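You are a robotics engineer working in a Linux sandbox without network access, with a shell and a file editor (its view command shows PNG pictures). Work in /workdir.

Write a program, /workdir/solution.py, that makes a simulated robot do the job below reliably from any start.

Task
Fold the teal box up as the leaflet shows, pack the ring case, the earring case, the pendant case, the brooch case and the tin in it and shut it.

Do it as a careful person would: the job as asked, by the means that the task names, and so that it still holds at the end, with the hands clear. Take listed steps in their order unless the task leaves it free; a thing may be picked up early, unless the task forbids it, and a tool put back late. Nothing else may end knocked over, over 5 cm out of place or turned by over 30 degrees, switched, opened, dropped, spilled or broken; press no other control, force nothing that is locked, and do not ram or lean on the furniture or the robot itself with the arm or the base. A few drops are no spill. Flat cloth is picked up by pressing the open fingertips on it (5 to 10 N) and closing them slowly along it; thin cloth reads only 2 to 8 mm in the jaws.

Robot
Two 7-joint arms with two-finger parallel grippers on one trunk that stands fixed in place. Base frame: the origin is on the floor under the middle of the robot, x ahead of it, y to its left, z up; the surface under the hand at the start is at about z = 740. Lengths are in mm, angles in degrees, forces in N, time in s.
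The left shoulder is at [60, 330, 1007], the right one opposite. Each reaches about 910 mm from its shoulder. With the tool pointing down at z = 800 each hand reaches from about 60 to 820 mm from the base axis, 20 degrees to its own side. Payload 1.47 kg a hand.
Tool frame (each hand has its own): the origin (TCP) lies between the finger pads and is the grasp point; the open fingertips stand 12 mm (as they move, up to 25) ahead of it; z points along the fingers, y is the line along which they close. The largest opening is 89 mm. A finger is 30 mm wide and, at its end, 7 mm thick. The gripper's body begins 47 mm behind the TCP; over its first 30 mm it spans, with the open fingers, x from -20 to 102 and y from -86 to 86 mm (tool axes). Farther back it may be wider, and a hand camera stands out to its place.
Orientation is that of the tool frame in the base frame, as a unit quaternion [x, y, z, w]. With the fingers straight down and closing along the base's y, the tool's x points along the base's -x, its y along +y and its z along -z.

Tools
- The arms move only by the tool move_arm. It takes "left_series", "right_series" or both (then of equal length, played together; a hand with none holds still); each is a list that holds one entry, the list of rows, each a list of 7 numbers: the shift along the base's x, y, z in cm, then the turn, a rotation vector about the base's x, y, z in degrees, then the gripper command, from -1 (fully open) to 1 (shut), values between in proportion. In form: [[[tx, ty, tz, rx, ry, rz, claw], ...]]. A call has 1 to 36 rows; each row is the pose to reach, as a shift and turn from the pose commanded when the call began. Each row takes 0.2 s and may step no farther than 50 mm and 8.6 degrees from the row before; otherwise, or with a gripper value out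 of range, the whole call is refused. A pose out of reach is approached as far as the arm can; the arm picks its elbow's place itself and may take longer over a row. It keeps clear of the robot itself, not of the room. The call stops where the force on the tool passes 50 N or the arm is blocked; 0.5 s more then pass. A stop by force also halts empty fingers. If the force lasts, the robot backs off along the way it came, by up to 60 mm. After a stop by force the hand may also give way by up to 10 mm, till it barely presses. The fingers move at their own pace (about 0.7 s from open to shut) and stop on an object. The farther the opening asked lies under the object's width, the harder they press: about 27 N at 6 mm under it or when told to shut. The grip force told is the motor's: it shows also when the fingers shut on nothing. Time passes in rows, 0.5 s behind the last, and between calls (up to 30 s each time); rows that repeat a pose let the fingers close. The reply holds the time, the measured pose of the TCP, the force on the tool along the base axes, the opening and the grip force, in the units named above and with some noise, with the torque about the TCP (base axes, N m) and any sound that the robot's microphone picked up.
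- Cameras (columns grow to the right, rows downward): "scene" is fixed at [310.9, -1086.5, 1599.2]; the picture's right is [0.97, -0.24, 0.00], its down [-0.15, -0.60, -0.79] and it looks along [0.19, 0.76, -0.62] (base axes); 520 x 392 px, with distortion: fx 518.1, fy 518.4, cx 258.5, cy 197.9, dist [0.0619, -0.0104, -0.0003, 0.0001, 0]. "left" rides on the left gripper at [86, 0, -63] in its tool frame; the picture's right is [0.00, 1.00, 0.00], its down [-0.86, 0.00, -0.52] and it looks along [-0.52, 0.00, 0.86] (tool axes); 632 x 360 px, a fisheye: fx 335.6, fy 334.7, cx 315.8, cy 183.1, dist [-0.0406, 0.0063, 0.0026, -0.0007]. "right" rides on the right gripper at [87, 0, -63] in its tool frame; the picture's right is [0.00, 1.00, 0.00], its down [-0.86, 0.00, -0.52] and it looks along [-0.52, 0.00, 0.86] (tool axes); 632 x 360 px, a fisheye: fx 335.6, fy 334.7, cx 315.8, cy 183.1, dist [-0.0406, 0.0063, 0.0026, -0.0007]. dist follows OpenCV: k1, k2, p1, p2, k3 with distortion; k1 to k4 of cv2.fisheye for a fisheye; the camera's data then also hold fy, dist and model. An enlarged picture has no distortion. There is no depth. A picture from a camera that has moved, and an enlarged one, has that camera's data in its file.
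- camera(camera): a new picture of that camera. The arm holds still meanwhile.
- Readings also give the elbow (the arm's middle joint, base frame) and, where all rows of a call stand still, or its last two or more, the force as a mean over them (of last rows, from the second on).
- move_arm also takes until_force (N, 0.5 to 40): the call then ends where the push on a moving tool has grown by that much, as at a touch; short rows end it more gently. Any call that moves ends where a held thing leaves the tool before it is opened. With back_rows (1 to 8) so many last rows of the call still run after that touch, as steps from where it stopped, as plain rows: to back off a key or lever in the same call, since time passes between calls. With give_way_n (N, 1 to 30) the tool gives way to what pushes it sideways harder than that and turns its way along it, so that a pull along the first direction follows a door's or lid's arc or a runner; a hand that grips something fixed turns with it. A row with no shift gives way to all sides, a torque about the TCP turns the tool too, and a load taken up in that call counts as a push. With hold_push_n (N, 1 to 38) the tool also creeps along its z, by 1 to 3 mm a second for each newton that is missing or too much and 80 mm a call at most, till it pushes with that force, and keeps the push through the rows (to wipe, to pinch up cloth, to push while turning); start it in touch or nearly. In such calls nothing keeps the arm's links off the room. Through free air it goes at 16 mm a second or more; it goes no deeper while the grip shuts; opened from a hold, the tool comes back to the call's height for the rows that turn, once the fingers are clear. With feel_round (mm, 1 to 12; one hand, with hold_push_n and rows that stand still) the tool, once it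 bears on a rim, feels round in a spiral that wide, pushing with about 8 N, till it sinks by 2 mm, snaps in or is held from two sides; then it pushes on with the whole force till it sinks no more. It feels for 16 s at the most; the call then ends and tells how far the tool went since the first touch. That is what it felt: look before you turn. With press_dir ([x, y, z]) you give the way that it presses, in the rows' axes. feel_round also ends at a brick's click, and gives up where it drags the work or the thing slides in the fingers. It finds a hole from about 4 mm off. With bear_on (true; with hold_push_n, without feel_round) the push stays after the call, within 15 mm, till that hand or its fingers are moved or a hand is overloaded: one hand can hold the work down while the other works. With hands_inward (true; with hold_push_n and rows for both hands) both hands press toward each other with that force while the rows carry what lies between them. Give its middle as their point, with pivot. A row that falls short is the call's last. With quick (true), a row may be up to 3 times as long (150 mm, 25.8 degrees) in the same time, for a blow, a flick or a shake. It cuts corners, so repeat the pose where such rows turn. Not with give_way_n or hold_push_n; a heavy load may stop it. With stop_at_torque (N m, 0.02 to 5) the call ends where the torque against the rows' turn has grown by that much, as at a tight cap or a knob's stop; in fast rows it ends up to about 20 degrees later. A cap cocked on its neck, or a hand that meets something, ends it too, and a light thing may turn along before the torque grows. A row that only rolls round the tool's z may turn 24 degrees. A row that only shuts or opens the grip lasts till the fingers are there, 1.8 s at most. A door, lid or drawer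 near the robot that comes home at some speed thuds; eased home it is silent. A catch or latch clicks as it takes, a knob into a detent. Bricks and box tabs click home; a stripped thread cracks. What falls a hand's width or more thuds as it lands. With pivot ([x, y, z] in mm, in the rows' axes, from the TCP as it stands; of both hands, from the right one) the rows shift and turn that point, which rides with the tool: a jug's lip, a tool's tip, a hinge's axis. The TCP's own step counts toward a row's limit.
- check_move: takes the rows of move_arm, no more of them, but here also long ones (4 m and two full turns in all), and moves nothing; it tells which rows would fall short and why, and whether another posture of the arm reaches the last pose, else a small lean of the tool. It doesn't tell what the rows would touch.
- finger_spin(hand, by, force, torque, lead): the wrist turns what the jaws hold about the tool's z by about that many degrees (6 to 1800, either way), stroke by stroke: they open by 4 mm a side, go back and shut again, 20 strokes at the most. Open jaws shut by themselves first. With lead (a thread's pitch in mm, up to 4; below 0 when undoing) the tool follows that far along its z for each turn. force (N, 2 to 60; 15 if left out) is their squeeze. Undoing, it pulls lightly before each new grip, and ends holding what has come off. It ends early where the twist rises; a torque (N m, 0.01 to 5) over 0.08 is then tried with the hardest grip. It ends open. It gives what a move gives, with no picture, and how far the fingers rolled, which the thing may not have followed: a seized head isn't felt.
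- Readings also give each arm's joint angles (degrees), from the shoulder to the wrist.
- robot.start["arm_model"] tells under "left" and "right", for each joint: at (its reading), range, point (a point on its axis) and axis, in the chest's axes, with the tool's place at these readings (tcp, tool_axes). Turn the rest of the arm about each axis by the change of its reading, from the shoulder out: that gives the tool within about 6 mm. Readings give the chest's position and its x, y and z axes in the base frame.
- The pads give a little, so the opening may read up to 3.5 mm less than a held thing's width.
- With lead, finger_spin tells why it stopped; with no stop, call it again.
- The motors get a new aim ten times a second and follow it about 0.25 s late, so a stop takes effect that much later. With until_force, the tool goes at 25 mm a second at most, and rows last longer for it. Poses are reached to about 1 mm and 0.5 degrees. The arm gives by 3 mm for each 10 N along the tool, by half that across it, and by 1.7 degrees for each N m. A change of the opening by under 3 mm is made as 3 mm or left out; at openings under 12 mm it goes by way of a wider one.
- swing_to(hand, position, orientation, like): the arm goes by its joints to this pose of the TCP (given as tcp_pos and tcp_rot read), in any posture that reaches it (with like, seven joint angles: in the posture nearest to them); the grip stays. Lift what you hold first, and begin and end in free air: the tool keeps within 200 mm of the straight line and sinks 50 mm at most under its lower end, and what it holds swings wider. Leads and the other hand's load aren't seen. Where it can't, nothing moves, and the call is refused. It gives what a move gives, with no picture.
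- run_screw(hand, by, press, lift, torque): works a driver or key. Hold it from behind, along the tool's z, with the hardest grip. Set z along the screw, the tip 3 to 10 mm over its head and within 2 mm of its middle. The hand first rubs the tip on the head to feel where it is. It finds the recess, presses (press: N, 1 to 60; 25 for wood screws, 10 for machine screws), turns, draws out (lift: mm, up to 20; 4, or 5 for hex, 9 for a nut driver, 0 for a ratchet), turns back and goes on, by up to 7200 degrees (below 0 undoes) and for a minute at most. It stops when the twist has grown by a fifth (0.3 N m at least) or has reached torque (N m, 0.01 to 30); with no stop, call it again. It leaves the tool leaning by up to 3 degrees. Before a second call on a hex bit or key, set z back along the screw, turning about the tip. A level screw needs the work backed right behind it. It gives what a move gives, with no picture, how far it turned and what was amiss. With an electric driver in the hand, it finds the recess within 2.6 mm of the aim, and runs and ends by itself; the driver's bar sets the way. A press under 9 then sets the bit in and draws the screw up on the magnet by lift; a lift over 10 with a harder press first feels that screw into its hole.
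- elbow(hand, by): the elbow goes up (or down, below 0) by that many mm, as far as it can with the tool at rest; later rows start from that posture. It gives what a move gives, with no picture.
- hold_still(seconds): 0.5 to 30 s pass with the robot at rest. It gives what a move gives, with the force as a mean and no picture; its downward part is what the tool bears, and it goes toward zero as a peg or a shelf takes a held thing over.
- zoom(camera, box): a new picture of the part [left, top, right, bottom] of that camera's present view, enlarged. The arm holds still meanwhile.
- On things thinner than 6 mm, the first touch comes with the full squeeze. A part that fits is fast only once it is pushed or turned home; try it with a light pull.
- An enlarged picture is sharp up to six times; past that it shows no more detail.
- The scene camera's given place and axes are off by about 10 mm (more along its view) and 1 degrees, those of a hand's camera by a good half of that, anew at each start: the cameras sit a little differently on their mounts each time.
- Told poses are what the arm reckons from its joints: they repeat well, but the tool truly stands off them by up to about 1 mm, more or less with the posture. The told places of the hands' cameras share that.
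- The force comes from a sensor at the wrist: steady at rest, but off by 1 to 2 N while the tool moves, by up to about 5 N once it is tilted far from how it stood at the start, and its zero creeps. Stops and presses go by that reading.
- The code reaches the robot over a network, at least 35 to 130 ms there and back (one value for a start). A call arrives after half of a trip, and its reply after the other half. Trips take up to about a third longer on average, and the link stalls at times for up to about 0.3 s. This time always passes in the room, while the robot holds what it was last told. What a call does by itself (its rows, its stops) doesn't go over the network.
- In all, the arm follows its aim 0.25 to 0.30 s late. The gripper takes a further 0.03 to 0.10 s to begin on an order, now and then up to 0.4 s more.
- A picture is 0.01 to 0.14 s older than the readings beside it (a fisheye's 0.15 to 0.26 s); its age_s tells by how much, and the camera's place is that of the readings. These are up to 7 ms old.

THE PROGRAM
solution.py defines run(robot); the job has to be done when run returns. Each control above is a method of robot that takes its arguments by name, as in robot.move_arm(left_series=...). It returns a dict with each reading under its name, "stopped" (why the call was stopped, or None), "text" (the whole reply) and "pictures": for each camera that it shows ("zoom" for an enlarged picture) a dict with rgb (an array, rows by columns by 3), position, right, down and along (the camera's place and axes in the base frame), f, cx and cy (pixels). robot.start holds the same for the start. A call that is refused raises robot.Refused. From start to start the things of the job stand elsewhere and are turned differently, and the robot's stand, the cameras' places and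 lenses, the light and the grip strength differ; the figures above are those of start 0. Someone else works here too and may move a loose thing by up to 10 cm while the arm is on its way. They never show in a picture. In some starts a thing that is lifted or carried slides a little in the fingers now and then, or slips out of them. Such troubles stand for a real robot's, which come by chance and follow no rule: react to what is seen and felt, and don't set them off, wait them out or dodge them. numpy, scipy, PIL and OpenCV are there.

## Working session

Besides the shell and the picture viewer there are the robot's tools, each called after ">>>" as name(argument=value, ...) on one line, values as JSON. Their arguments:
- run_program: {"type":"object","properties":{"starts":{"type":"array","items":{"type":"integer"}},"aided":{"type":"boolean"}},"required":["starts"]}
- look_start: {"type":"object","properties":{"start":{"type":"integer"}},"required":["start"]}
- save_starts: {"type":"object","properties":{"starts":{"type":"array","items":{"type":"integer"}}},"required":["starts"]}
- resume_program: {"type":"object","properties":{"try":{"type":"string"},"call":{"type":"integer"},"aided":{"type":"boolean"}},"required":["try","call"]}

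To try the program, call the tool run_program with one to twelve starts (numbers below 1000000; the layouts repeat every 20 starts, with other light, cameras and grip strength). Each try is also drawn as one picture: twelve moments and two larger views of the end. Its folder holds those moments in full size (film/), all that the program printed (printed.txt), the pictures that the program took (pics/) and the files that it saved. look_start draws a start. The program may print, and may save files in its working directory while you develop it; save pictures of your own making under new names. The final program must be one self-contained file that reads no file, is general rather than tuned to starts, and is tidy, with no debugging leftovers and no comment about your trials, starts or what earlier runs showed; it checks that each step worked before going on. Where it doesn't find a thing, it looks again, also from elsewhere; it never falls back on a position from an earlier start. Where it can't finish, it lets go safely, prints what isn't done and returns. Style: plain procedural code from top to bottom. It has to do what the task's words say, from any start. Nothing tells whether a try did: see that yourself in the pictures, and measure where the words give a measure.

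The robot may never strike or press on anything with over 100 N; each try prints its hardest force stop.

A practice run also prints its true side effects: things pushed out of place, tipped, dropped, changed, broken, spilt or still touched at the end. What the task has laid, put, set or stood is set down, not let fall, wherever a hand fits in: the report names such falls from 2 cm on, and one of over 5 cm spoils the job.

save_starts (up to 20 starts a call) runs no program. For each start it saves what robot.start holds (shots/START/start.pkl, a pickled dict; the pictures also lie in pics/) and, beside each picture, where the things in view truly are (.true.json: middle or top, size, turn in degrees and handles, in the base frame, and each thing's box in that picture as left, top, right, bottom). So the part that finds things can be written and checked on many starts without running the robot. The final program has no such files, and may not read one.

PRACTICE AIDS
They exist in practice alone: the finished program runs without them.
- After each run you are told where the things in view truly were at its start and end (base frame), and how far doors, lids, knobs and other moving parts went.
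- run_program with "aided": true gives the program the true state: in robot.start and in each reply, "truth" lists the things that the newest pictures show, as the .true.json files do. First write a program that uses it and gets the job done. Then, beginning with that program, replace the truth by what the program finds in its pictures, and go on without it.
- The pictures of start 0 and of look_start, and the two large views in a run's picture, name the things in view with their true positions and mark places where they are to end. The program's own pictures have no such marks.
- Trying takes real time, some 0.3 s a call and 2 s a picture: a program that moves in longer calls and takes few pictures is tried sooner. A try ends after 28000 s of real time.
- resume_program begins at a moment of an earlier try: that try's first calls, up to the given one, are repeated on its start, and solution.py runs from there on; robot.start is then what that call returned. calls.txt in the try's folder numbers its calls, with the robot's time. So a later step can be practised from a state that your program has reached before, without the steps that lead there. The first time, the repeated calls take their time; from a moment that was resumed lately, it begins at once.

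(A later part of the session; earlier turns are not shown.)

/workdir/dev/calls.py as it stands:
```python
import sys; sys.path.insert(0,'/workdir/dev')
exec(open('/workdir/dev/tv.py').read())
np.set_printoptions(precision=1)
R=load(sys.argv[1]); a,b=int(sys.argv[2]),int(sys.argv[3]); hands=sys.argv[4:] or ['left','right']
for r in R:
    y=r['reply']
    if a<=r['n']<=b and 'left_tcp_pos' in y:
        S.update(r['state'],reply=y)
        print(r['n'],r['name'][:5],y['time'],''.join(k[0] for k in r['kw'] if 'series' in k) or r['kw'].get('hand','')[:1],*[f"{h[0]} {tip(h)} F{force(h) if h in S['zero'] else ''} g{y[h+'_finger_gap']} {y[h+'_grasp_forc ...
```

```bash
cd /workdir; dev/L 064 130 | sed 's/array//;s/np.float64//;s/  */ /g;s/fs=.*//' | head -40; python3 dev/calls.py 064_start38 258 274 left | cut -c1-80
```

```text
=== 064_start38
 T wt=2 iw=13 
True [-40.9 217.5 0.7] [ 0.5 10.7 1.9]
 T wt=2 iw=13 
 carry 60 5.3 2.6 [-38.8 185.9 33.8]
 T wt=15 iw=51 
181 46 [-39.6 181. 46. ] [ 0.9 2. -0.1]
 T fw=11 wt=13 iw=44 
163 66 [-40.6 163.5 65.7] [-0.6 1.6 -0.5]
 T fw=23 wt=13 iw=46 
142 84 [-40.8 141.4 84. ] [-0.2 1.8 -0.4]
 T fw=40 wt=12 iw=42 
117 95 [-40.2 117.3 95.4] [ 0.2 1.7 -0.2]
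 T fw=56 wt=11 iw=40 
90 99 [-40.2 89.6 99.3] [-0. 1.2 1.2]
 T fw=71 wt=11 iw=39 
65 98 [-40.8 64.6 98.2] [0.2 1.4 0.5]
 T fw=85 wt=10 iw=37 
53 95 [-40.7 53. 95.5] [-0.6 1.1 1.2]
 T fw=90 wt=10 iw=38 
44 91 [-40.5 44.6 91.8] [0.1 2.8 1.3]
 T fw=92 wt=13 iw=43 
MARK end call 299 t 459.1 [79, 24, -54, 117, 24, 51, 176] [39, 28, -5, 119, 35, 23, 108]
259 move_ 429.8 l l [-40.6 213.2  44.9] F[ 0.5 -0.2  0.1] g0.0 23.0 q[ 34  19 -2
262 move_ 431.7 l l [-40.3 223.9  12.2] F[0.4 0.2 0.1] g0.0 22.1 q[ 32  24 -23 1
263 move_ 433.1 l l [-39.8 223.3   3.1] F[0.2 0.1 0. ] g0.0 22.2 q[ 32  25 -22 1
264 move_ 434.3 l l [-40.4 222.9   1.8] F[0.2 0.1 0.1] g0.0 22.6 q[ 32  25 -22 1
265 move_ 435.6 l l [-40.8 223.1   0.9] F[0.1 0.  0.1] g0.0 22.9 q[ 32  25 -22 1
266 move_ 436.8 l l [-39.9 223.9   0.3] F[0.5 0.1 1.7] g0.0 22.4 q[ 32  25 -22 1
267 move_ 438.0 l l [-40.6 219.8   0.3] F[-0.1  1.3  2.6] g0.0 22.5 q[ 32  25 -2
268 move_ 439.2 l l [-40.7 217.7   0.5] F[-0.1  4.1  2. ] g0.0 22.7 q[ 32  25 -2
269 move_ 440.5 l l [-40.8 217.6   0.5] F[0.3 9.4 1.7] g0.0 22.3 q[ 33  25 -22 1
270 move_ 441.7 l l [-40.9 217.5   0.7] F[ 0.5 10.7  1.9] g0.0 22.5 q[ 33  25 -2
273 move_ 444.1 l l [-38.8 185.9  33.8] F[0.8 4.9 3.3] g0.0 22.8 q[ 37  20 -24 1
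```

```bash
cd /workdir; wc -l src/*.py; cat src/e_fold.py
```

```text
  193 src/a_core.py
   72 src/b_box.py
  347 src/c_vision.py
  176 src/d_hands.py
  318 src/e_fold.py
  356 src/f_pack.py
  111 src/g_run.py
 1573 total


# ---------------------------------------------------------------- folding

FINGER = 15                 # how far the shut fingers reach from their middle
PALM_PRESS = leaning(-0.85, 0, -U)
FRONT_WORK = [("front", (171, 35, 0), leaning(0.07, 0, V), 22), ("back", (-171, -35, 0), leaning(-0.07, 0, -V), 22),
              *[(role, (su * 160, sv * 125, 14), leaning(0.1 * su, -0.3 * sv, sv * V), 22)
                for su in (1, -1) for role, sv in (("front", 1), ("back", -1))],
              ("front", (-40, 220, 0), leaning(0, 0.07, -U), 22), ("front", (-40, 80, 17), PALM_PRESS, 0),
              ("back", (85, -45, 10), leaning(0.1, 0.2, -V), 0)]
LID_WORK = [("back", (30, -355, 0), leaning(0, -0.07, U), 25), ("back", (30, -400, 0), leaning(0, 1, U), 62),
            ("back", (159, -232, 0), leaning(0.07, 0, -V), 22), ("back", (-159, -232, 0), leaning(-0.07, 0, -V), 22),
            ("front", (55, -215, 0), leaning(0, -0.3, U), 0), ("front", (-55, -215, 0), leaning(0.3, 0, V), 0),
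            ("back", (58, 25, 20), leaning(0, 0, U), 0), ("front", (38, -38, 20), leaning(0, 0, V), 0),
            ("front", (0, 88, 32), leaning(0, -1.2, U), 0)]


def ray(out, angle):
    """The direction of a panel that points along out when flat, at this fold angle."""
    return cs(angle)[0] * out + cs(angle)[1] * UP


def seat(hand, edge, out, attitude, push, height=2.0):
    """Stand the fingertips on the table by a panel's free edge, and press on the edge.
    Where the table ends short of them, they are held at this height."""
    spot = edge + (FINGER + 5) * out
    move(hand, at((*spot[:2], 12), attitude))
    lower(hand, at((*spot[:2], 3), attitude))
    for _ in range(5):
        nudge(hand, -1.2 * UP)
        if force(hand)[2] > 1.5:
            break
    else:
        nudge(hand, (height - tip(hand)[2]) * UP)
    for _ in range(12):
        felt = force(hand)
        if felt @ out > push - 1.5:
            return True
        if (edge - tip(hand)) @ out > 5:
            break
        nudge(hand, -out * np.clip(0.6 * (push - felt @ out), 1, 4) + max(0.25 * (felt[2] - 2), 0) * UP)
    return False


def carry(hand, out, length, first, last, push):
    """Take the edge that the fingertips press on round its crease. Returns whether they still bear on it."""
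    start, felt = S["aim"][hand][0], force(hand)
    path = []
    for angle in np.linspace(first, last, 7)[1:]:
        wanted = push * ray(out, angle) - 4 * min(1, (angle - first) / 15) * ray(out, angle + 90)
        path.append((start + along(length * (ray(out, angle) - ray(out, first)) - GIVE * (wanted - felt)), None, None))
    move(hand, *path)
    log('  carry', last, force(hand) @ ray(out, last), -force(hand) @ ray(out, last + 90), tip(hand))
    return np.linalg.norm(force(hand)) > 1.5


def break_crease(hand, hinge, out, length, attitude, last=38):
    """Lift a flat panel by its edge till its crease yields, so that the edge stays off the table."""
    for height in (-2, 0.2, -0.7):
        lifted = seat(hand, hinge + length * out, out, attitude, 15, height) and carry(hand, out, length, 0, last, 15)
        position = measured(hand)[0]
        move(hand, (position + along(3 * out), None, None), (position + along(24 * out), None, None), step=7)
        if lifted:
            return
    raise Failed("a panel could not be lifted off the table")


def reach_edge(hand, edge, out, attitude):
    spot = edge + (FINGER + 5) * out
    travel(hand, at(spot + HOVER * UP, attitude))
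    lower(hand, at(spot + 20 * UP, attitude))


def lift_panel(hand, name, hinge, out, length, attitude, broken=38, rest=14, push=6):
    """Raise a panel to 60 degrees, from the angle at which it rests once its crease has been broken."""
    for attempt in range(3):
        reach_edge(hand, hinge + length * out, out, attitude)
        if attempt or S["angles"][name] < 8:
            break_crease(hand, hinge, out, length, attitude, broken)
        if seat(hand, hinge + length * out, out, attitude, push) and carry(hand, out, length, rest, 60, push):
            return
    raise Failed("the fingers lost the " + name)


def bend(hand, name, hinge, out, length, attitude, last, limit):
    """Raise a panel and push it over to the last angle, or till it takes that force; then let it spring back."""

    def behind(angle):
        point = (length if angle < 90 else length - 9) * ray(out, angle) + 1.5 * ray(out, angle - 90)
        return at(hinge + point + FINGER * out - 9 * (angle < 90) * UP, attitude)

    if S["angles"][name] < 35:
        lift_panel(hand, name, hinge, out, length, attitude)
    else:
        reach_edge(hand, hinge + length * out, out, attitude)
    move(hand, *[behind(angle) for angle in np.linspace(68, last - 4, 12)])
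    for angle in range(last, last + 22, 3):
        move(hand, behind(angle))
        offset = tip(hand) - hinge - FINGER * out
        log('  over', angle, bearing((offset @ out, offset[2])) % 360 - 2, force(hand))
        if bearing((offset @ out, offset[2])) % 360 - 2 > last - 1.5 or np.linalg.norm(force(hand)) > limit:
            break
    clear = behind(100)[0] + along(24 * out + 8 * UP)
    move(hand, *[behind(back) for back in np.linspace(angle, 100, 8)], (clear, None, None), (clear + 60 * UP, None, None), step=8)


def fold(name, least, work, *arguments):
    """Work on a panel till the cameras show that it stands at this angle at least."""
    for _ in range(4):
        try:
            work(*arguments)
        except Failed as trouble:
            print(f"{name}: {trouble}")
            for hand in SIDE:
                let_go(hand)
        clear_hands()
        locate([{name: angle} for angle in (0, *range(13, 115, 6))])
        if S["angles"][name] >= least:
            return
    raise Failed(f"the {name} would not stay folded")


def fold_side(end):
    su = ENDS[end]
    hand = S["front" if end == "far" else "back"]
    steady(other(hand), (-20 * su, -55 * su), leaning(0, 0.3 * su, -su * V), (-7 * su, 0))
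    bend(hand, end + " side", vec(101.5 * su, 35 * su, 1.5), su * U, 58, leaning(0.07 * su, 0, su * V), 147, 15)
    S["angles"][end + " side"] = 84


def fold_ear(end, wall):
    """Sweep an ear round its crease, well into the box, and let it spring back across the wall's place."""
    hand, su, sv = S[wall], ENDS[end], 1 if wall == "front" else -1
    attitude = leaning(0.1 * su, -0.3 * sv, sv * V)
    if wall == "front":
        steady(S["back"], (0, -40), leaning(0, 0.3, -V), (0, -8))
    else:
        steady(S["front"], (20, 55), leaning(0, -0.3, V), (7, 0))

    def path(*points, z=14):
        return [at((su * u, sv * v, z), attitude) for u, v in points]

    travel(hand, at((su * 163, sv * 124, HOVER), attitude))
    lower(hand, *path((163, 124)))
    move(hand, *path((138, 135), (108, 140), (95, 138), (84, 132), (74, 123), (66, 111), (62, 93), (66, 70), (72, 52)), step=8)
    log('  ear', force(hand))
    move(hand, *path((64, 78), (60, 108), (56, 128)))
    if wall == "front":     # the sweep has pulled the side outward: set it upright again
        move(hand, *path((140, 128)), *path((140, 40), (124, 40), (114.5, 40), (114.5, 40), (121, 40), (128, 40), (140, 40), z=30))
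    nudge(hand, (HOVER - tip(hand)[2]) * UP)
    S["angles"][f"{end} {wall} ear"] = 78


def persist(hand, waypoint):
    """Go there even if the move is stopped because the card comes loose between the fingers."""
    for _ in range(3):
        if move(hand, waypoint, step=6):
            return


def raise_front():
    """Raise the front wall by pushing on the inner wall, and stay there, with the fingertips on it."""
    front, attitude = S["front"], leaning(0, 0.07, -U)
    for _ in range(4):
        steady(S["back"], (0, -40), leaning(0, 0.3, -V), (0, -8))
        R, shift_ = panel_frames(S["angles"])["inner wall"]
        edge = R @ (-40, 203.5, 1.5) + shift_
        if edge[2] < 25:
            lift_panel(front, "inner wall", vec(-40, 143.5, 1.5), V, 60, attitude, broken=64, rest=17, push=11)
        else:
            reach_edge(front, edge - 38 * UP, V, attitude)
        move(front, *[at((-40, v, z), leaning(0, 0, -U)) for v, z in (
            (181, 44), (162, 63), (141, 80), (116, 90), (90, 95), (65, 95), (53, 94), (44, 91))], step=8)
        log('front up', force(front)); peek()
        if force(front)[2] > 1.2:
            return
        stand_back(front)
        locate([{"front wall": wall, "inner wall": inner} for wall in range(0, 51, 10) for inner in (15, 30, 45)])
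    raise Failed("the front wall could not be raised")


def roll_front():
    """Roll the inner wall over the ears, between the fingers, till its tabs stand on the floor."""
    front, u, attitude = S["front"], -40, leaning(0, 0, -U)
    for inner, outer, z in ((40, 98, 80), (39, 98, 68), (40, 98, 57), (43, 96, 49), (46, 90, 41), (51, 87, 34),
                            (57, 86, 28), (64, 85, 22), (70, 85, 15), (73, 85, 8)):
        persist(front, at((u, (inner + outer) / 2, z), attitude, outer - inner))
        log('roll', inner, z, tip(front), opening(front), force(front)); peek()
    for _ in range(8):
        nudge(front, (0.6 * force(front)[0], 0, -1.5))
        log('sink', tip(front), opening(front), force(front))
        if tip(front)[2] < 5:
            break


def lock_front():
    """Astride the double wall, tilt the hand and press on the wall's top with the palm, while the inner
    finger keeps the tabs over their slots. The hand stays there and holds the box down."""
    front, back = S["front"], S["back"]
    S["load"][back], S["heard"] = vec(0, 4, 33), ""
    bear(back, S["load"][back])
    persist(front, at((-40, 78, 16), leaning(-0.2, 0, -U), 15))
    for lean in (9, 11, 14):
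        persist(front, at((-40, 78, 30), PALM_PRESS, 15))
        for _ in range(8):
            if force(front)[1] > 1.5 - lean:
                nudge(front, np.clip(0.6 * (lean + force(front)[1]), 1, 5) * V)
        for load in (6, 18, 28, 38):
            if "click" not in S["heard"]:
                bear(front, vec(0, -lean, load))
                log('press', tip(front), opening(front), force(front)); peek()
        if "click" in S["heard"]:
            break
    else:
        raise Failed("the inner wall's tabs did not click into the floor")
    for load in (32, 42, 30):
        S["load"][front] = vec(0, 0, load)
        bear(front, S["load"][front])
        log('home', tip(front), opening(front), force(front)); peek()
    S["angles"].update({name: 90 for name in PANELS if "side" in name or "front" in name or name in ("wall top", "inner wall")})


def tuck_ear(hand, end):
    """Press a back ear against its side, so that it springs back no farther than the back wall's place."""
    su = ENDS[end]
    attitude = leaning(0.1 * su, 0.2, -V)

    def path(*points):
        return [at((su * u, -v, 10), attitude) for u, v in points]

    for _ in range(3):
        travel(hand, at((su * 60, -120, HOVER), attitude))
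        locate()
        move(hand, at((su * 60, -120, HOVER), attitude))
        lower(hand, *path((60, 120)))
        move(hand, *path((60, 93), (64, 70), (72, 52), (78, 46)), step=8)
        for u in range(81, 94, 3):
            move(hand, *path((u, 45)))
            log('  tuck', tip(hand), force(hand))
            pressed = -su * force(hand)[0] > 5
            if pressed:
                break
        move(hand, *path((70, 52), (60, 70), (55, 98)), at((su * 55, -98, HOVER), attitude), step=12)
        if pressed:
            S["angles"][end + " back ear"] = 98
            return
    raise Failed(f"the {end} back ear could not be pressed in")


def pinch_flap(hand):
    """Bend a lip on the flap, slip a finger under it and pinch it."""
    hinge, attitude = vec(30, FLAP_HINGE, 1.5), leaning(0, -0.07, U)
    reach_edge(hand, hinge - 50 * V, -V, attitude)
    if S["angles"]["flap"] < 8:
        break_crease(hand, hinge, -V, 50, attitude)

    def lower_finger(depth, z, gap):
        return at(hinge + (0, depth - 48.5, z - 1.5) + gap / 2 * unit(V + UP), leaning(0, 1, U), gap)

    move(hand, (S["aim"][hand][0] + 30 * UP, None, None), lower_finger(-10, 45, 30))
    move(hand, lower_finger(-10, 7, 30), step=5, until_force=6)
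    tare(hand)
    move(hand, lower_finger(24, 7, 30), *[lower_finger(24, 11, gap) for gap in (24, 18, 12, 6)],
         lower_finger(24, 13, 0), *[(None, None, None)] * 2, step=10)
    for _ in range(2):
        nudge(hand, force(hand) * GIVE + 0.5 * UP)
    log('pinched', tip(hand), opening(hand), force(hand)); peek()
    S["angles"]["flap"] = 44
    if not 1.5 < opening(hand) < 7:
        raise Failed("the flap was not caught")


def pull_up(hand):
    """Raise the back wall by the flap, with the lid drawn taut, and lay it back again."""
    position, axes, _ = S["aim"][hand]
    crease = vec(tip(hand)[0], FLAP_HINGE, 1.5)
    hinge, grip = vec(crease[0], -81.5, 1.5), axes.T @ (position - to_base(crease))
    radius, path = hinge[1] - FLAP_HINGE + 2, [(position, axes, None)]
    for angle in (6, 14, 24, 36, 50, 64, 76, 84, 90, 95):
        axes = at(crease, leaning(0, np.tan(np.radians(45 - min(angle, 84) / 2)), U))[1]
        path.append((to_base(hinge + radius * ray(-V, angle)) + axes @ grip, axes, None))
        move(hand, path[-1], step=20)
        log('  pull', angle, radius, -force(hand) @ ray(-V, angle), -force(hand) @ ray(-V, angle + 90), opening(hand))
        if opening(hand) < 1.5:
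            raise Failed("the flap slipped out of the fingers")
        radius += np.clip(0.5 * (5 + force(hand) @ ray(-V, angle)), -2, 2)
    peek()
    move(hand, *path[-2::-1], step=20)


def raise_back():
    front, back = S["front"], S["back"]
    steady(front, (0, -200), leaning(0, -0.3, U), (0, 7))
    pinch_flap(back)
    let_go(front)
    hold(front, (-40, 0), leaning(0, -0.15, U), load=28)
    pull_up(back)
    let_go(front)
    hold(front, (-55, -215), leaning(0.3, 0, V), (-7, 0))
    position = measured(back)[0] + along(4 * unit(V + UP))
    move(back, (position, None, 12), *[(None, None, None)] * 3, (position + along(40 * unit(UP - V)), None, None))
    S["angles"]["flap"] = 23
    stand_back(back)


def fold_wing(end):
    su = ENDS[end]
    steady(S["front"], (-55 * su, -215), leaning(0.3, 0, V) if end == "far" else leaning(0, -0.3, U), (-7 * su, 0))
    bend(S["back"], end + " wing", vec(97 * su, -232, 1.5), su * U, 50, leaning(0.07 * su, 0, -V), 164, 8)
    S["angles"][end + " wing"] = 94


def fold_flap():
    steady(S["front"], (0, -160), leaning(0, -0.3, U), (0, 3))
    bend(S["back"], "flap", vec(0, FLAP_HINGE, 1.5), -V, 50, leaning(0, -0.07, -V), 116, 12)
    S["angles"]["flap"] = 66
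```

```bash
cd /workdir; cat src/a_core.py src/b_box.py src/d_hands.py src/g_run.py
```

```text
"""Fold the teal mailer box, pack the four cases and the tin in it, and shut it.

Box frame: the origin lies on the table under the middle of the box's floor, u points
away from the robot, v toward the front wall, z up. The "front" hand is the one on the
front wall's side, the "back" hand the one on the lid's side.
Lengths are in mm, angles in degrees, forces in N.
"""
import cv2
import numpy as np
from scipy.ndimage import map_coordinates
from scipy.spatial.transform import Rotation
from scipy.stats import siegelslopes

SIDE = {"left": 1, "right": -1}
UP = np.array([0.0, 0.0, 1.0])
TABLE = 740.0
CELL = 4.0                  # size of a cell in maps of the table
CELLS = np.stack(np.meshgrid(np.arange(100, 1000, CELL), np.arange(-700, 700, CELL), TABLE, indexing="ij"), -1)[:, :, 0]
FULL_GAP = 88.9
REACH = (250.0, 685.0)      # span of wrist distances from the shoulder that work well

S = {}                      # what the program knows: aims, readings, the box's pose


class Failed(Exception):
    """A step could not be done."""


# ---------------------------------------------------------------- geometry

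def vec(*values):
    return np.array(values, float)


def unit(v):
    return np.asarray(v, float) / np.linalg.norm(v)


def cs(angle):
    return np.cos(np.radians(angle)), np.sin(np.radians(angle))


def heading(angle):
    return vec(*cs(angle), 0)


def bearing(v):
    return np.degrees(np.arctan2(v[1], v[0]))


def wrap(angle):
    return (angle + 180) % 360 - 180


def turn(rotvec):
    return Rotation.from_rotvec(rotvec, degrees=True).as_matrix()


def frame(z, x):
    """Tool axes with the fingers along z and the camera on the side of x."""
    z = unit(z)
    x = unit(np.asarray(x, float) - z * np.dot(x, z))
    return np.column_stack([x, np.cross(z, x), z])


def other(hand):
    return "right" if hand == "left" else "left"


def shoulder(hand):
    return vec(60, 330 * SIDE[hand], 1007)


def stretch(hand, point, fingers):
    """Distance from the shoulder to the wrist with the fingertips at that point."""
    return np.linalg.norm(point - 272 * fingers - shoulder(hand), axis=-1)


def finger_length(gap):
    """How far the fingertips stand ahead of the TCP at this opening."""
    return np.sqrt(55 ** 2 - (gap / 2 - 8.6) ** 2) - 30


# ---------------------------------------------------------------- moving

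def command(name, **arguments):
    try:
        reply = getattr(S["robot"], name)(**arguments)
    except S["robot"].Refused as refusal:
        raise Failed(f"the robot refused: {refusal}") from None
    if "left_tcp_pos" in reply:
        S["reply"] = reply
        S["heard"] += "".join(line for line in reply["text"].splitlines() if "heard" in line)
    return reply


def measured(hand):
    reply = S["reply"]
    return vec(*reply[hand + "_tcp_pos"]), Rotation.from_quat(reply[hand + "_tcp_rot"]).as_matrix()


def opening(hand):
    return S["reply"][hand + "_finger_gap"]


def raw_force(hand):
    reply = S["reply"]
    return vec(*reply.get(hand + "_mean force", reply[hand + "_contact_force"]))


def rows_along(paths, step):
    """Cut paths of (position, axes, gap) waypoints into rows, equally many for each hand."""
    rows = {hand: [] for hand in paths}
    last = {hand: S["aim"][hand] for hand in paths}
    for waypoints in zip(*paths.values()):
        count, legs = 1, {}
        for hand, waypoint in zip(paths, waypoints):
            p0, R0, gap0 = last[hand]
            p, R, gap = last[hand] = tuple(a if b is None else b for a, b in zip(last[hand], waypoint))
            spin = Rotation.from_matrix(R @ R0.T).as_rotvec(degrees=True)
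            legs[hand] = p0, R0, gap0, p - p0, spin, gap - gap0
            count = max(count, np.linalg.norm(p - p0) / step, np.linalg.norm(spin) / 7, abs(gap - gap0) / 20)
        count = int(np.ceil(count - 1e-6))
        for hand, (p0, R0, gap0, shift, spin, widen) in legs.items():
            for k in np.arange(1, count + 1) / count:
                rows[hand].append((p0 + k * shift, turn(k * spin) @ R0, gap0 + k * widen))
    return {hand: series + series[-1:] * 2 for hand, series in rows.items()}


def ran_through(reply, moved):
    """Whether a move came to its end. If not, the aims are where the hands now stand."""
    short, aims = "out of reach" in reply["text"], dict(S["aim"])
    for hand in SIDE if reply["stopped"] else moved if short else ():
        S["aim"][hand] = (*measured(hand), S["aim"][hand][2])
    if short:
        raise Failed("a pose was out of reach")
    if not reply["stopped"]:
        return True
    if "passed its limit" in reply["stopped"] or "blocked" in reply["stopped"]:
        raise Failed("the arm ran into something")
    for hand in S["load"].keys() - moved:       # a stop takes the load off a hand that holds the box down
        move(hand, aims[hand])
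    return False


def move_hands(paths, step=15, **options):
    """Follow the paths and come to rest. Returns True if the move ran to its end."""
    rows = rows_along(paths, step)
    count = len(next(iter(rows.values())))
    for first in range(0, count, 36):
        series = {}
        for hand in paths:
            p0, R0, _ = S["aim"][hand]
            series[hand + "_series"] = [[
                [*((p - p0) / 10).tolist(), *Rotation.from_matrix(R @ R0.T).as_rotvec(degrees=True).tolist(),
                 float(np.clip(1 - 2 * gap / FULL_GAP, -1, 1))] for p, R, gap in rows[hand][first:first + 36]]]
        reply = command("move_arm", **series, **options)
        S["aim"].update({hand: rows[hand][first:first + 36][-1] for hand in paths})
        if not ran_through(reply, paths.keys()):
            return False
    return True


def move(hand, *waypoints, **options):
    return move_hands({hand: waypoints}, **options)


def shift(hand, by, **options):
    return move(hand, (S["aim"][hand][0] + by, None, None), **options)


def set_gap(hand, gap):
    move(hand, (None, None, gap), *[(None, None, None)] * 2)


def tare(hand):
    """With the hand at rest in free air: take its pose as the aim and its force as zero."""
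    if np.linalg.norm(measured(hand)[0] - S["aim"][hand][0]) > 1.5:
        S["aim"][hand] = (*measured(hand), S["aim"][hand][2])
    S["zero"][hand] = raw_force(hand)


def swing(hand, position, axes):
    """Go there by the joints, with the elbow up and the wrist's roll inside its range."""
    out = position - 200 * axes[:, 2] - shoulder(hand)
    extra = np.hypot(*out[:2]) - 450
    roll = np.clip(wrap(bearing(axes[:, 0]) - bearing(out)), -170, 170)
    like = [-SIDE[hand] * bearing(out), 0.2 * extra, 0, 115 - 0.22 * extra, 0, 65, SIDE[hand] * roll]
    reply = command("swing_to", hand=hand, position=position.tolist(),
                    orientation=Rotation.from_matrix(axes).as_quat().tolist(), like=[float(q) for q in like])
    S["aim"][hand] = (position, axes, S["aim"][hand][2])
    return ran_through(reply, {hand})

# ---------------------------------------------------------------- the box

CARD = 3.0
WALL = 58.0                 # height of the walls, between creases
LID_HINGE = -139.6          # v of the creases behind the floor, with the blank flat
FLAP_HINGE = -292.7


def both_sides(half):
    return half + [(-u, v) for u, v in half[::-1]]


# name: (the panel it hangs on, way from its crease to its free edge, outline starting on the crease)
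PANELS = {
    "floor": (None, (0, 0), both_sides([(101.5, -81.5), (101.5, 81.5)])),
    "front wall": ("floor", (0, 1), both_sides([(101.5, 81.5), (101.5, 139.8)])),
    "wall top": ("front wall", (0, 1), both_sides([(98, 139.8), (98, 146.5)])),
    "inner wall": ("wall top", (0, 1), both_sides([(98, 146.5), (95, 203.5), (73, 203.5), (71, 206), (39, 206), (37, 203.5)])),
    "back wall": ("floor", (0, -1), both_sides([(101.5, -81.5), (101.5, LID_HINGE)])),
    "lid": ("back wall", (0, -1), both_sides([(97, LID_HINGE), (97, FLAP_HINGE)])),
    "flap": ("lid", (0, -1), both_sides([(92, FLAP_HINGE), (80.5, -342.5)])),
}
ENDS = {"far": 1, "near": -1}
for end, su in ENDS.items():
    PANELS[end + " side"] = ("floor", (su, 0), [
        (su * 101.5, -78.3), (su * 159.3, -78.3), (su * 159.3, 78.3), (su * 101.5, 78.3)])
    for wall, sv in (("front", 1), ("back", -1)):
        PANELS[f"{end} {wall} ear"] = (end + " side", (0, sv), [(su * u, sv * v) for u, v in (
            (104.5, 78.3), (157.5, 78.3), (157.5, 118), (148, 138), (104.5, 138))])
    PANELS[end + " wing"] = ("lid", (su, 0), [(su * u, v) for u, v in (
        (97, -146.5), (105, -147.5), (118, -157.5), (130, -169.5), (139, -184.5), (147, -201.5), (147, -267), (97, -285))])


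def panel_frames(angles):
    """For each panel the turn and shift that take it from the flat blank to its folded place."""
    frames = {"floor": (np.eye(3), np.zeros(3))}
    for name, (parent, out, outline) in list(PANELS.items())[1:]:
        R, shift_ = frames[parent]
        hinge = vec(*outline[0], CARD / 2)
        fold = turn(angles[name] * vec(out[1], -out[0], 0))
        frames[name] = R @ fold, R @ (hinge - fold @ hinge) + shift_
    return frames


def rim(outline, spacing):
    """Points along an outline, in the middle of the card's thickness."""
    corners = np.array([(u, v, CARD / 2) for u, v in outline])
    return np.vstack([np.linspace(a, b, int(np.linalg.norm(b - a) / spacing) + 1, endpoint=False)
                      for a, b in zip(corners, np.roll(corners, -1, axis=0))])


RIMS = {name: rim(outline, 7) for name, (_, _, outline) in PANELS.items()}


def box_axes(yaw):
    return np.column_stack([heading(yaw), heading(yaw + 90 * S["mirror"]), UP])


def to_base(point, pose=None):
    x, y, yaw = S["box"] if pose is None else pose
    return np.asarray(point, float) @ box_axes(yaw).T + (x, y, TABLE)


def to_box(point):
    return (point - vec(*S["box"][:2], TABLE)) @ box_axes(S["box"][2])


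def along(direction):
    """A direction of the box frame in the base frame."""
    return box_axes(S["box"][2]) @ direction




# ---------------------------------------------------------------- hands at the box
# An attitude is the way that the fingers point and the side that the camera is on, both in the box frame.

U, V = vec(1, 0, 0), vec(0, 1, 0)
GIVE = vec(0.6, 0.6, 0.35)      # how far the arm gives for each newton
HOVER = 115                     # height of the fingertips that clears the walls


def leaning(u, v, camera):
    return vec(u, v, -1), camera


def at(point, attitude, gap=0):
    """The waypoint that puts the fingertips at this point of the box frame."""
    axes = frame(along(attitude[0]), along(attitude[1]))
    return to_base(point) - finger_length(gap) * axes[:, 2], axes, gap


def tip(hand):
    position, axes = measured(hand)
    return to_box(position + finger_length(opening(hand)) * axes[:, 2])


def force(hand):
    return (raw_force(hand) - S["zero"][hand]) @ box_axes(S["box"][2])


def nudge(hand, by, **options):
    return shift(hand, along(by), **options)


def wrist_roll(hand, position, axes):
    """How far the camera is turned from the line from the shoulder to the wrist."""
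    return wrap(bearing(axes[:, 0]) - bearing((position - 200 * axes[:, 2] - shoulder(hand)).T))


def travel(hand, waypoint):
    """Go up, across and down to a place in free air."""
    (p0, R0, _), (p1, R1, gap) = S["aim"][hand], waypoint
    top = TABLE + HOVER + 55
    if p0[2] < top - 15:
        move(hand, (vec(*p0[:2], top), R0, None), step=35)
    if np.linalg.norm((p1 - p0)[:2]) > 25 or abs(R1 - R0).max() > 0.25:
        swing(hand, vec(*p1[:2], max(p1[2], top)), R1)
    move(hand, waypoint, step=35)
    tare(hand)


def lower(hand, waypoint, limit=7):
    """Go down where nothing should be in the way."""
    if not move(hand, waypoint, step=5, until_force=limit):
        raise Failed("the fingers met something on their way down")
    tare(hand)


def bear(hand, wanted, tries=4):
    """Push until the card pushes back with this force."""
    for _ in range(tries):
        missing = wanted - force(hand)
        if abs(missing).max() < 3:
            return
        nudge(hand, -missing * GIVE - 2 * UP * (force(hand)[2] < 1))


def let_go(hand):
    """Take the load off, and lift the fingertips clear of the walls."""
    position, axes = measured(hand)
    S["load"].pop(hand, None)
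    move(hand, (position + 2 * UP, axes, None), (None, None, None), (None, None, None),
         (position + max(HOVER - tip(hand)[2], 10) * UP, axes, None))
    tare(hand)


def hold(hand, spot, attitude, preload=(0, 0), load=33):
    """Press the card to the table at this spot, braced the way that the other hand will push."""
    for _ in range(3):
        travel(hand, at((*spot, HOVER), attitude))
        locate()
        low = CARD + abs(S["aim"][hand][1][2, :2]) @ (15, 7)
        move(hand, at((*spot, HOVER), attitude), at((*spot, 80), attitude))
        if move(hand, at((*spot, low + 2), attitude), step=5, until_force=7):
            tare(hand)
            for share, tries in ((0.15, 2), (0.45, 1), (0.75, 1), (1, 3)):
                bear(hand, share * vec(*preload, load), tries)
            locate()
            if np.linalg.norm(tip(hand)[:2] - spot) < 14 and force(hand)[2] > 0.7 * load:
                S["load"][hand] = vec(*preload, load)
                return
        let_go(hand)
    raise Failed("the box could not be held down")


def steady(hand, spot, attitude, preload=(0, 0), load=33):
    """Have this hand, and no other, hold the box down there."""
    if hand in S["load"] and np.linalg.norm(tip(hand)[:2] - spot) < 14 and force(hand)[2] > 0.6 * load:
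        return
    for holder in list(S["load"]):
        let_go(holder)
    stand_back(other(hand))
    hold(hand, spot, attitude, preload, load)


def strain(hand, position, axes):
    """By how much a pose lies outside what the arm does well."""
    distance = stretch(hand, position + 25 * axes[:, 2], axes[:, 2])
    across = -SIDE[hand] * position[..., 1] - 0.6 * position[..., 0]
    return np.maximum(REACH[0] - distance, 0) + np.maximum(distance - REACH[1], 0) + 2 * np.maximum(across, 0)


def room_round(cells):
    """For each cell of the table its distance from the marked ones, below zero inside them."""
    return CELL * (distance_to(cells) - distance_to(~cells))


def short_of(room, points, wanted):
    return np.maximum(wanted - on_map(room, points), 0)


def best_place(work):
    """The nearest pose that the box can slide to and where the work (hand, point, attitude, room) can be done."""
    room, inside = room_round(S["clutter"] | item_cells(S["items"], 2)), room_round(~S["table"])
    outline = np.vstack([RIMS[name][::3] @ R.T + shift_ for name, (R, shift_) in panel_frames(S["angles"]).items()])
    span = np.arange(-180, 181, 10.0)
    shifts = vec(*[(x, y, 0) for x in span for y in span])
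    best = (np.inf,)
    for spin in range(-45, 46, 3):
        pose = S["box"] + (0, 0, spin)
        cost = np.linalg.norm(shifts, axis=1) / 20 + abs(spin) / 8
        cost += 8 * (cost > 0) + max(abs(pose[2]) - 20, 0) + 2 * short_of(inside, to_base((0, 0, 0), pose) + shifts, 120)
        for part in (0.25, 0.5, 0.75, 1):
            passing = to_base(outline, S["box"] + (0, 0, part * spin)) + part * shifts[:, None]
            cost += short_of(room, passing, 10).max(axis=1)
        for role, point, attitude, radius in work:
            points = to_base(point, pose) + shifts
            axes = frame(*[box_axes(pose[2]) @ direction for direction in attitude])
            cost += strain(S[role], points - 25 * axes[:, 2], axes) + short_of(room, points, radius)
            cost += 0.6 * (point[2] == 0) * short_of(inside, points, 14)
        best = min(best, (cost.min(), *(pose + shifts[cost.argmin()])))
    return vec(*best[1:])


def slide_box(work, front_spot):
    """Slide the box to where the work can be done, under fingertips that stand far enough apart to turn it."""
    for _ in range(3):
        goal = best_place(work)
        if np.allclose(goal, S["box"]):
            return
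        hold(S["back"], (15, -312), leaning(0, 0, U), load=20)
        hold(S["front"], front_spot, leaning(0, 0, U), load=20)
        start, change = to_base((0, 0, 0)), goal - S["box"]
        steps = [(part * vec(*change[:2], 0), turn(part * change[2] * UP)) for part in np.linspace(0, 1.04, 9)[1:]]
        move_hands({hand: [(start + by + spin @ (position - start), spin @ axes, None) for by, spin in steps]
                    for hand, (position, axes, _) in S["aim"].items()}, step=8)
        S["box"] = goal
        for hand in SIDE:
            let_go(hand)
        clear_hands()
        locate()


def stand_back(hand):
    """Take the hand to its own end of the box, from where its camera sees all of it."""
    way = V if hand == S["front"] else -V
    waypoint = at(S["stand"][hand] * way + 150 * UP, leaning(0, 0, way + 0.4 * U))
    if np.linalg.norm(waypoint[0] - S["aim"][hand][0]) > 20:
        travel(hand, waypoint)


def clear_hands():
    """Take each hand that does not hold the box down out of the way."""
    for hand in SIDE:
        if hand not in S["load"]:
            stand_back(hand)


# ---------------------------------------------------------------- the job

def survey(height):
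    """Look over the table from four places with each hand."""
    move_hands({hand: [(vec(*measured(hand)[0][:2], max(measured(hand)[0][2], 1000)), None, 0)] for hand in SIDE}, step=40)
    for hand, side in SIDE.items():
        swing(hand, vec(400, 330 * side, height + 20), frame(-UP, (0, -side, 0)))
    views = []
    for hand, side in SIDE.items():
        views.append(look(hand))
        for x, y, camera in ((330, 130, (-1, -0.3)), (540, 130, (1, 0)), (480, 260, (0, 1))):
            swing(hand, vec(x, y * side, height), frame(-UP, (camera[0], camera[1] * side, 0)))
            move(hand, (None, None, None))
            views.append(look(hand))
    return views


def find_things():
    for height in (1080, 1140, 1020):
        views = survey(height)
        if find_blank(views):
            break
    else:
        raise Failed("the teal box was not found")
    S["front"], S["back"] = list(SIDE)[::S["mirror"]]
    map_table(views)
    clear_hands()
    locate()


def fold_sides():
    slide_box(FRONT_WORK, (0, 175))
    for end in ENDS:
        fold(end + " side", 70, fold_side, end)


def fold_ears():
    for wall in ("back", "front"):
        for end in ENDS:
            fold(f"{end} {wall} ear", 60, fold_ear, end, wall)


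def fold_front_wall():
    front, back = S["front"], S["back"]
    raise_front()
    roll_front()
    lock_front()
    let_go(back)
    for end in ENDS:
        tuck_ear(back, end)
    stand_back(back)
    move(front, (measured(front)[0] + 2 * UP, None, 25), (None, None, None), (None, None, None))
    let_go(front)
    stand_back(front)
    locate()


def fold_back_wall():
    slide_box(LID_WORK, (0, 15))
    S["stand"][S["back"]] = 370
    raise_back()


def fold_lid():
    for end in ENDS:
        fold(end + " wing", 88, fold_wing, end)
    fold("flap", 52, fold_flap)
    let_go(S["front"])


def pack_things():
    S["stand"][S["front"]] = 280
    clear_hands()
    for name in SLOTS:
        pack(name)
        S["packed"].append(name)
    clear_hands()


def give_up():
    """Set down what is carried, and take both hands off the box."""
    for hand in SIDE:
        try:
            if "carried" in S and S["carried"][1][0] == hand:
                put_aside()
            elif opening(hand) > 1:
                set_gap(hand, opening(hand) + 12)
            if "box" in S:
                let_go(hand)
        except Failed as trouble:
            print(f"{hand} hand: {trouble}")


def run(robot):
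    S.update(robot=robot, reply=robot.start, zero={}, load={}, heard="", items={}, sizes=dict(SIZES), packed=[],
             colours={name: name for name in SIZES},
             mount={hand: np.zeros(6) for hand in SIDE}, stand={hand: 150 for hand in SIDE},
             angles={name: 0.0 for name in list(PANELS)[1:]})
    S["aim"] = {hand: (*measured(hand), opening(hand)) for hand in SIDE}
    steps = [("finding the box", find_things), ("the sides", fold_sides), ("the ears", fold_ears),
             ("the front wall", fold_front_wall), ("the back wall", fold_back_wall), ("the wings and the flap", fold_lid),
             ("packing", pack_things), ("shutting", shut)]
    for index, (_, step) in enumerate(steps):
        try:
            step()
        except Failed as trouble:
            give_up()
            print(f"Stopped: {trouble}. Not done: {', '.join(title for title, _ in steps[index:])}.")
            return
    print("The box is folded, packed and shut.")
```

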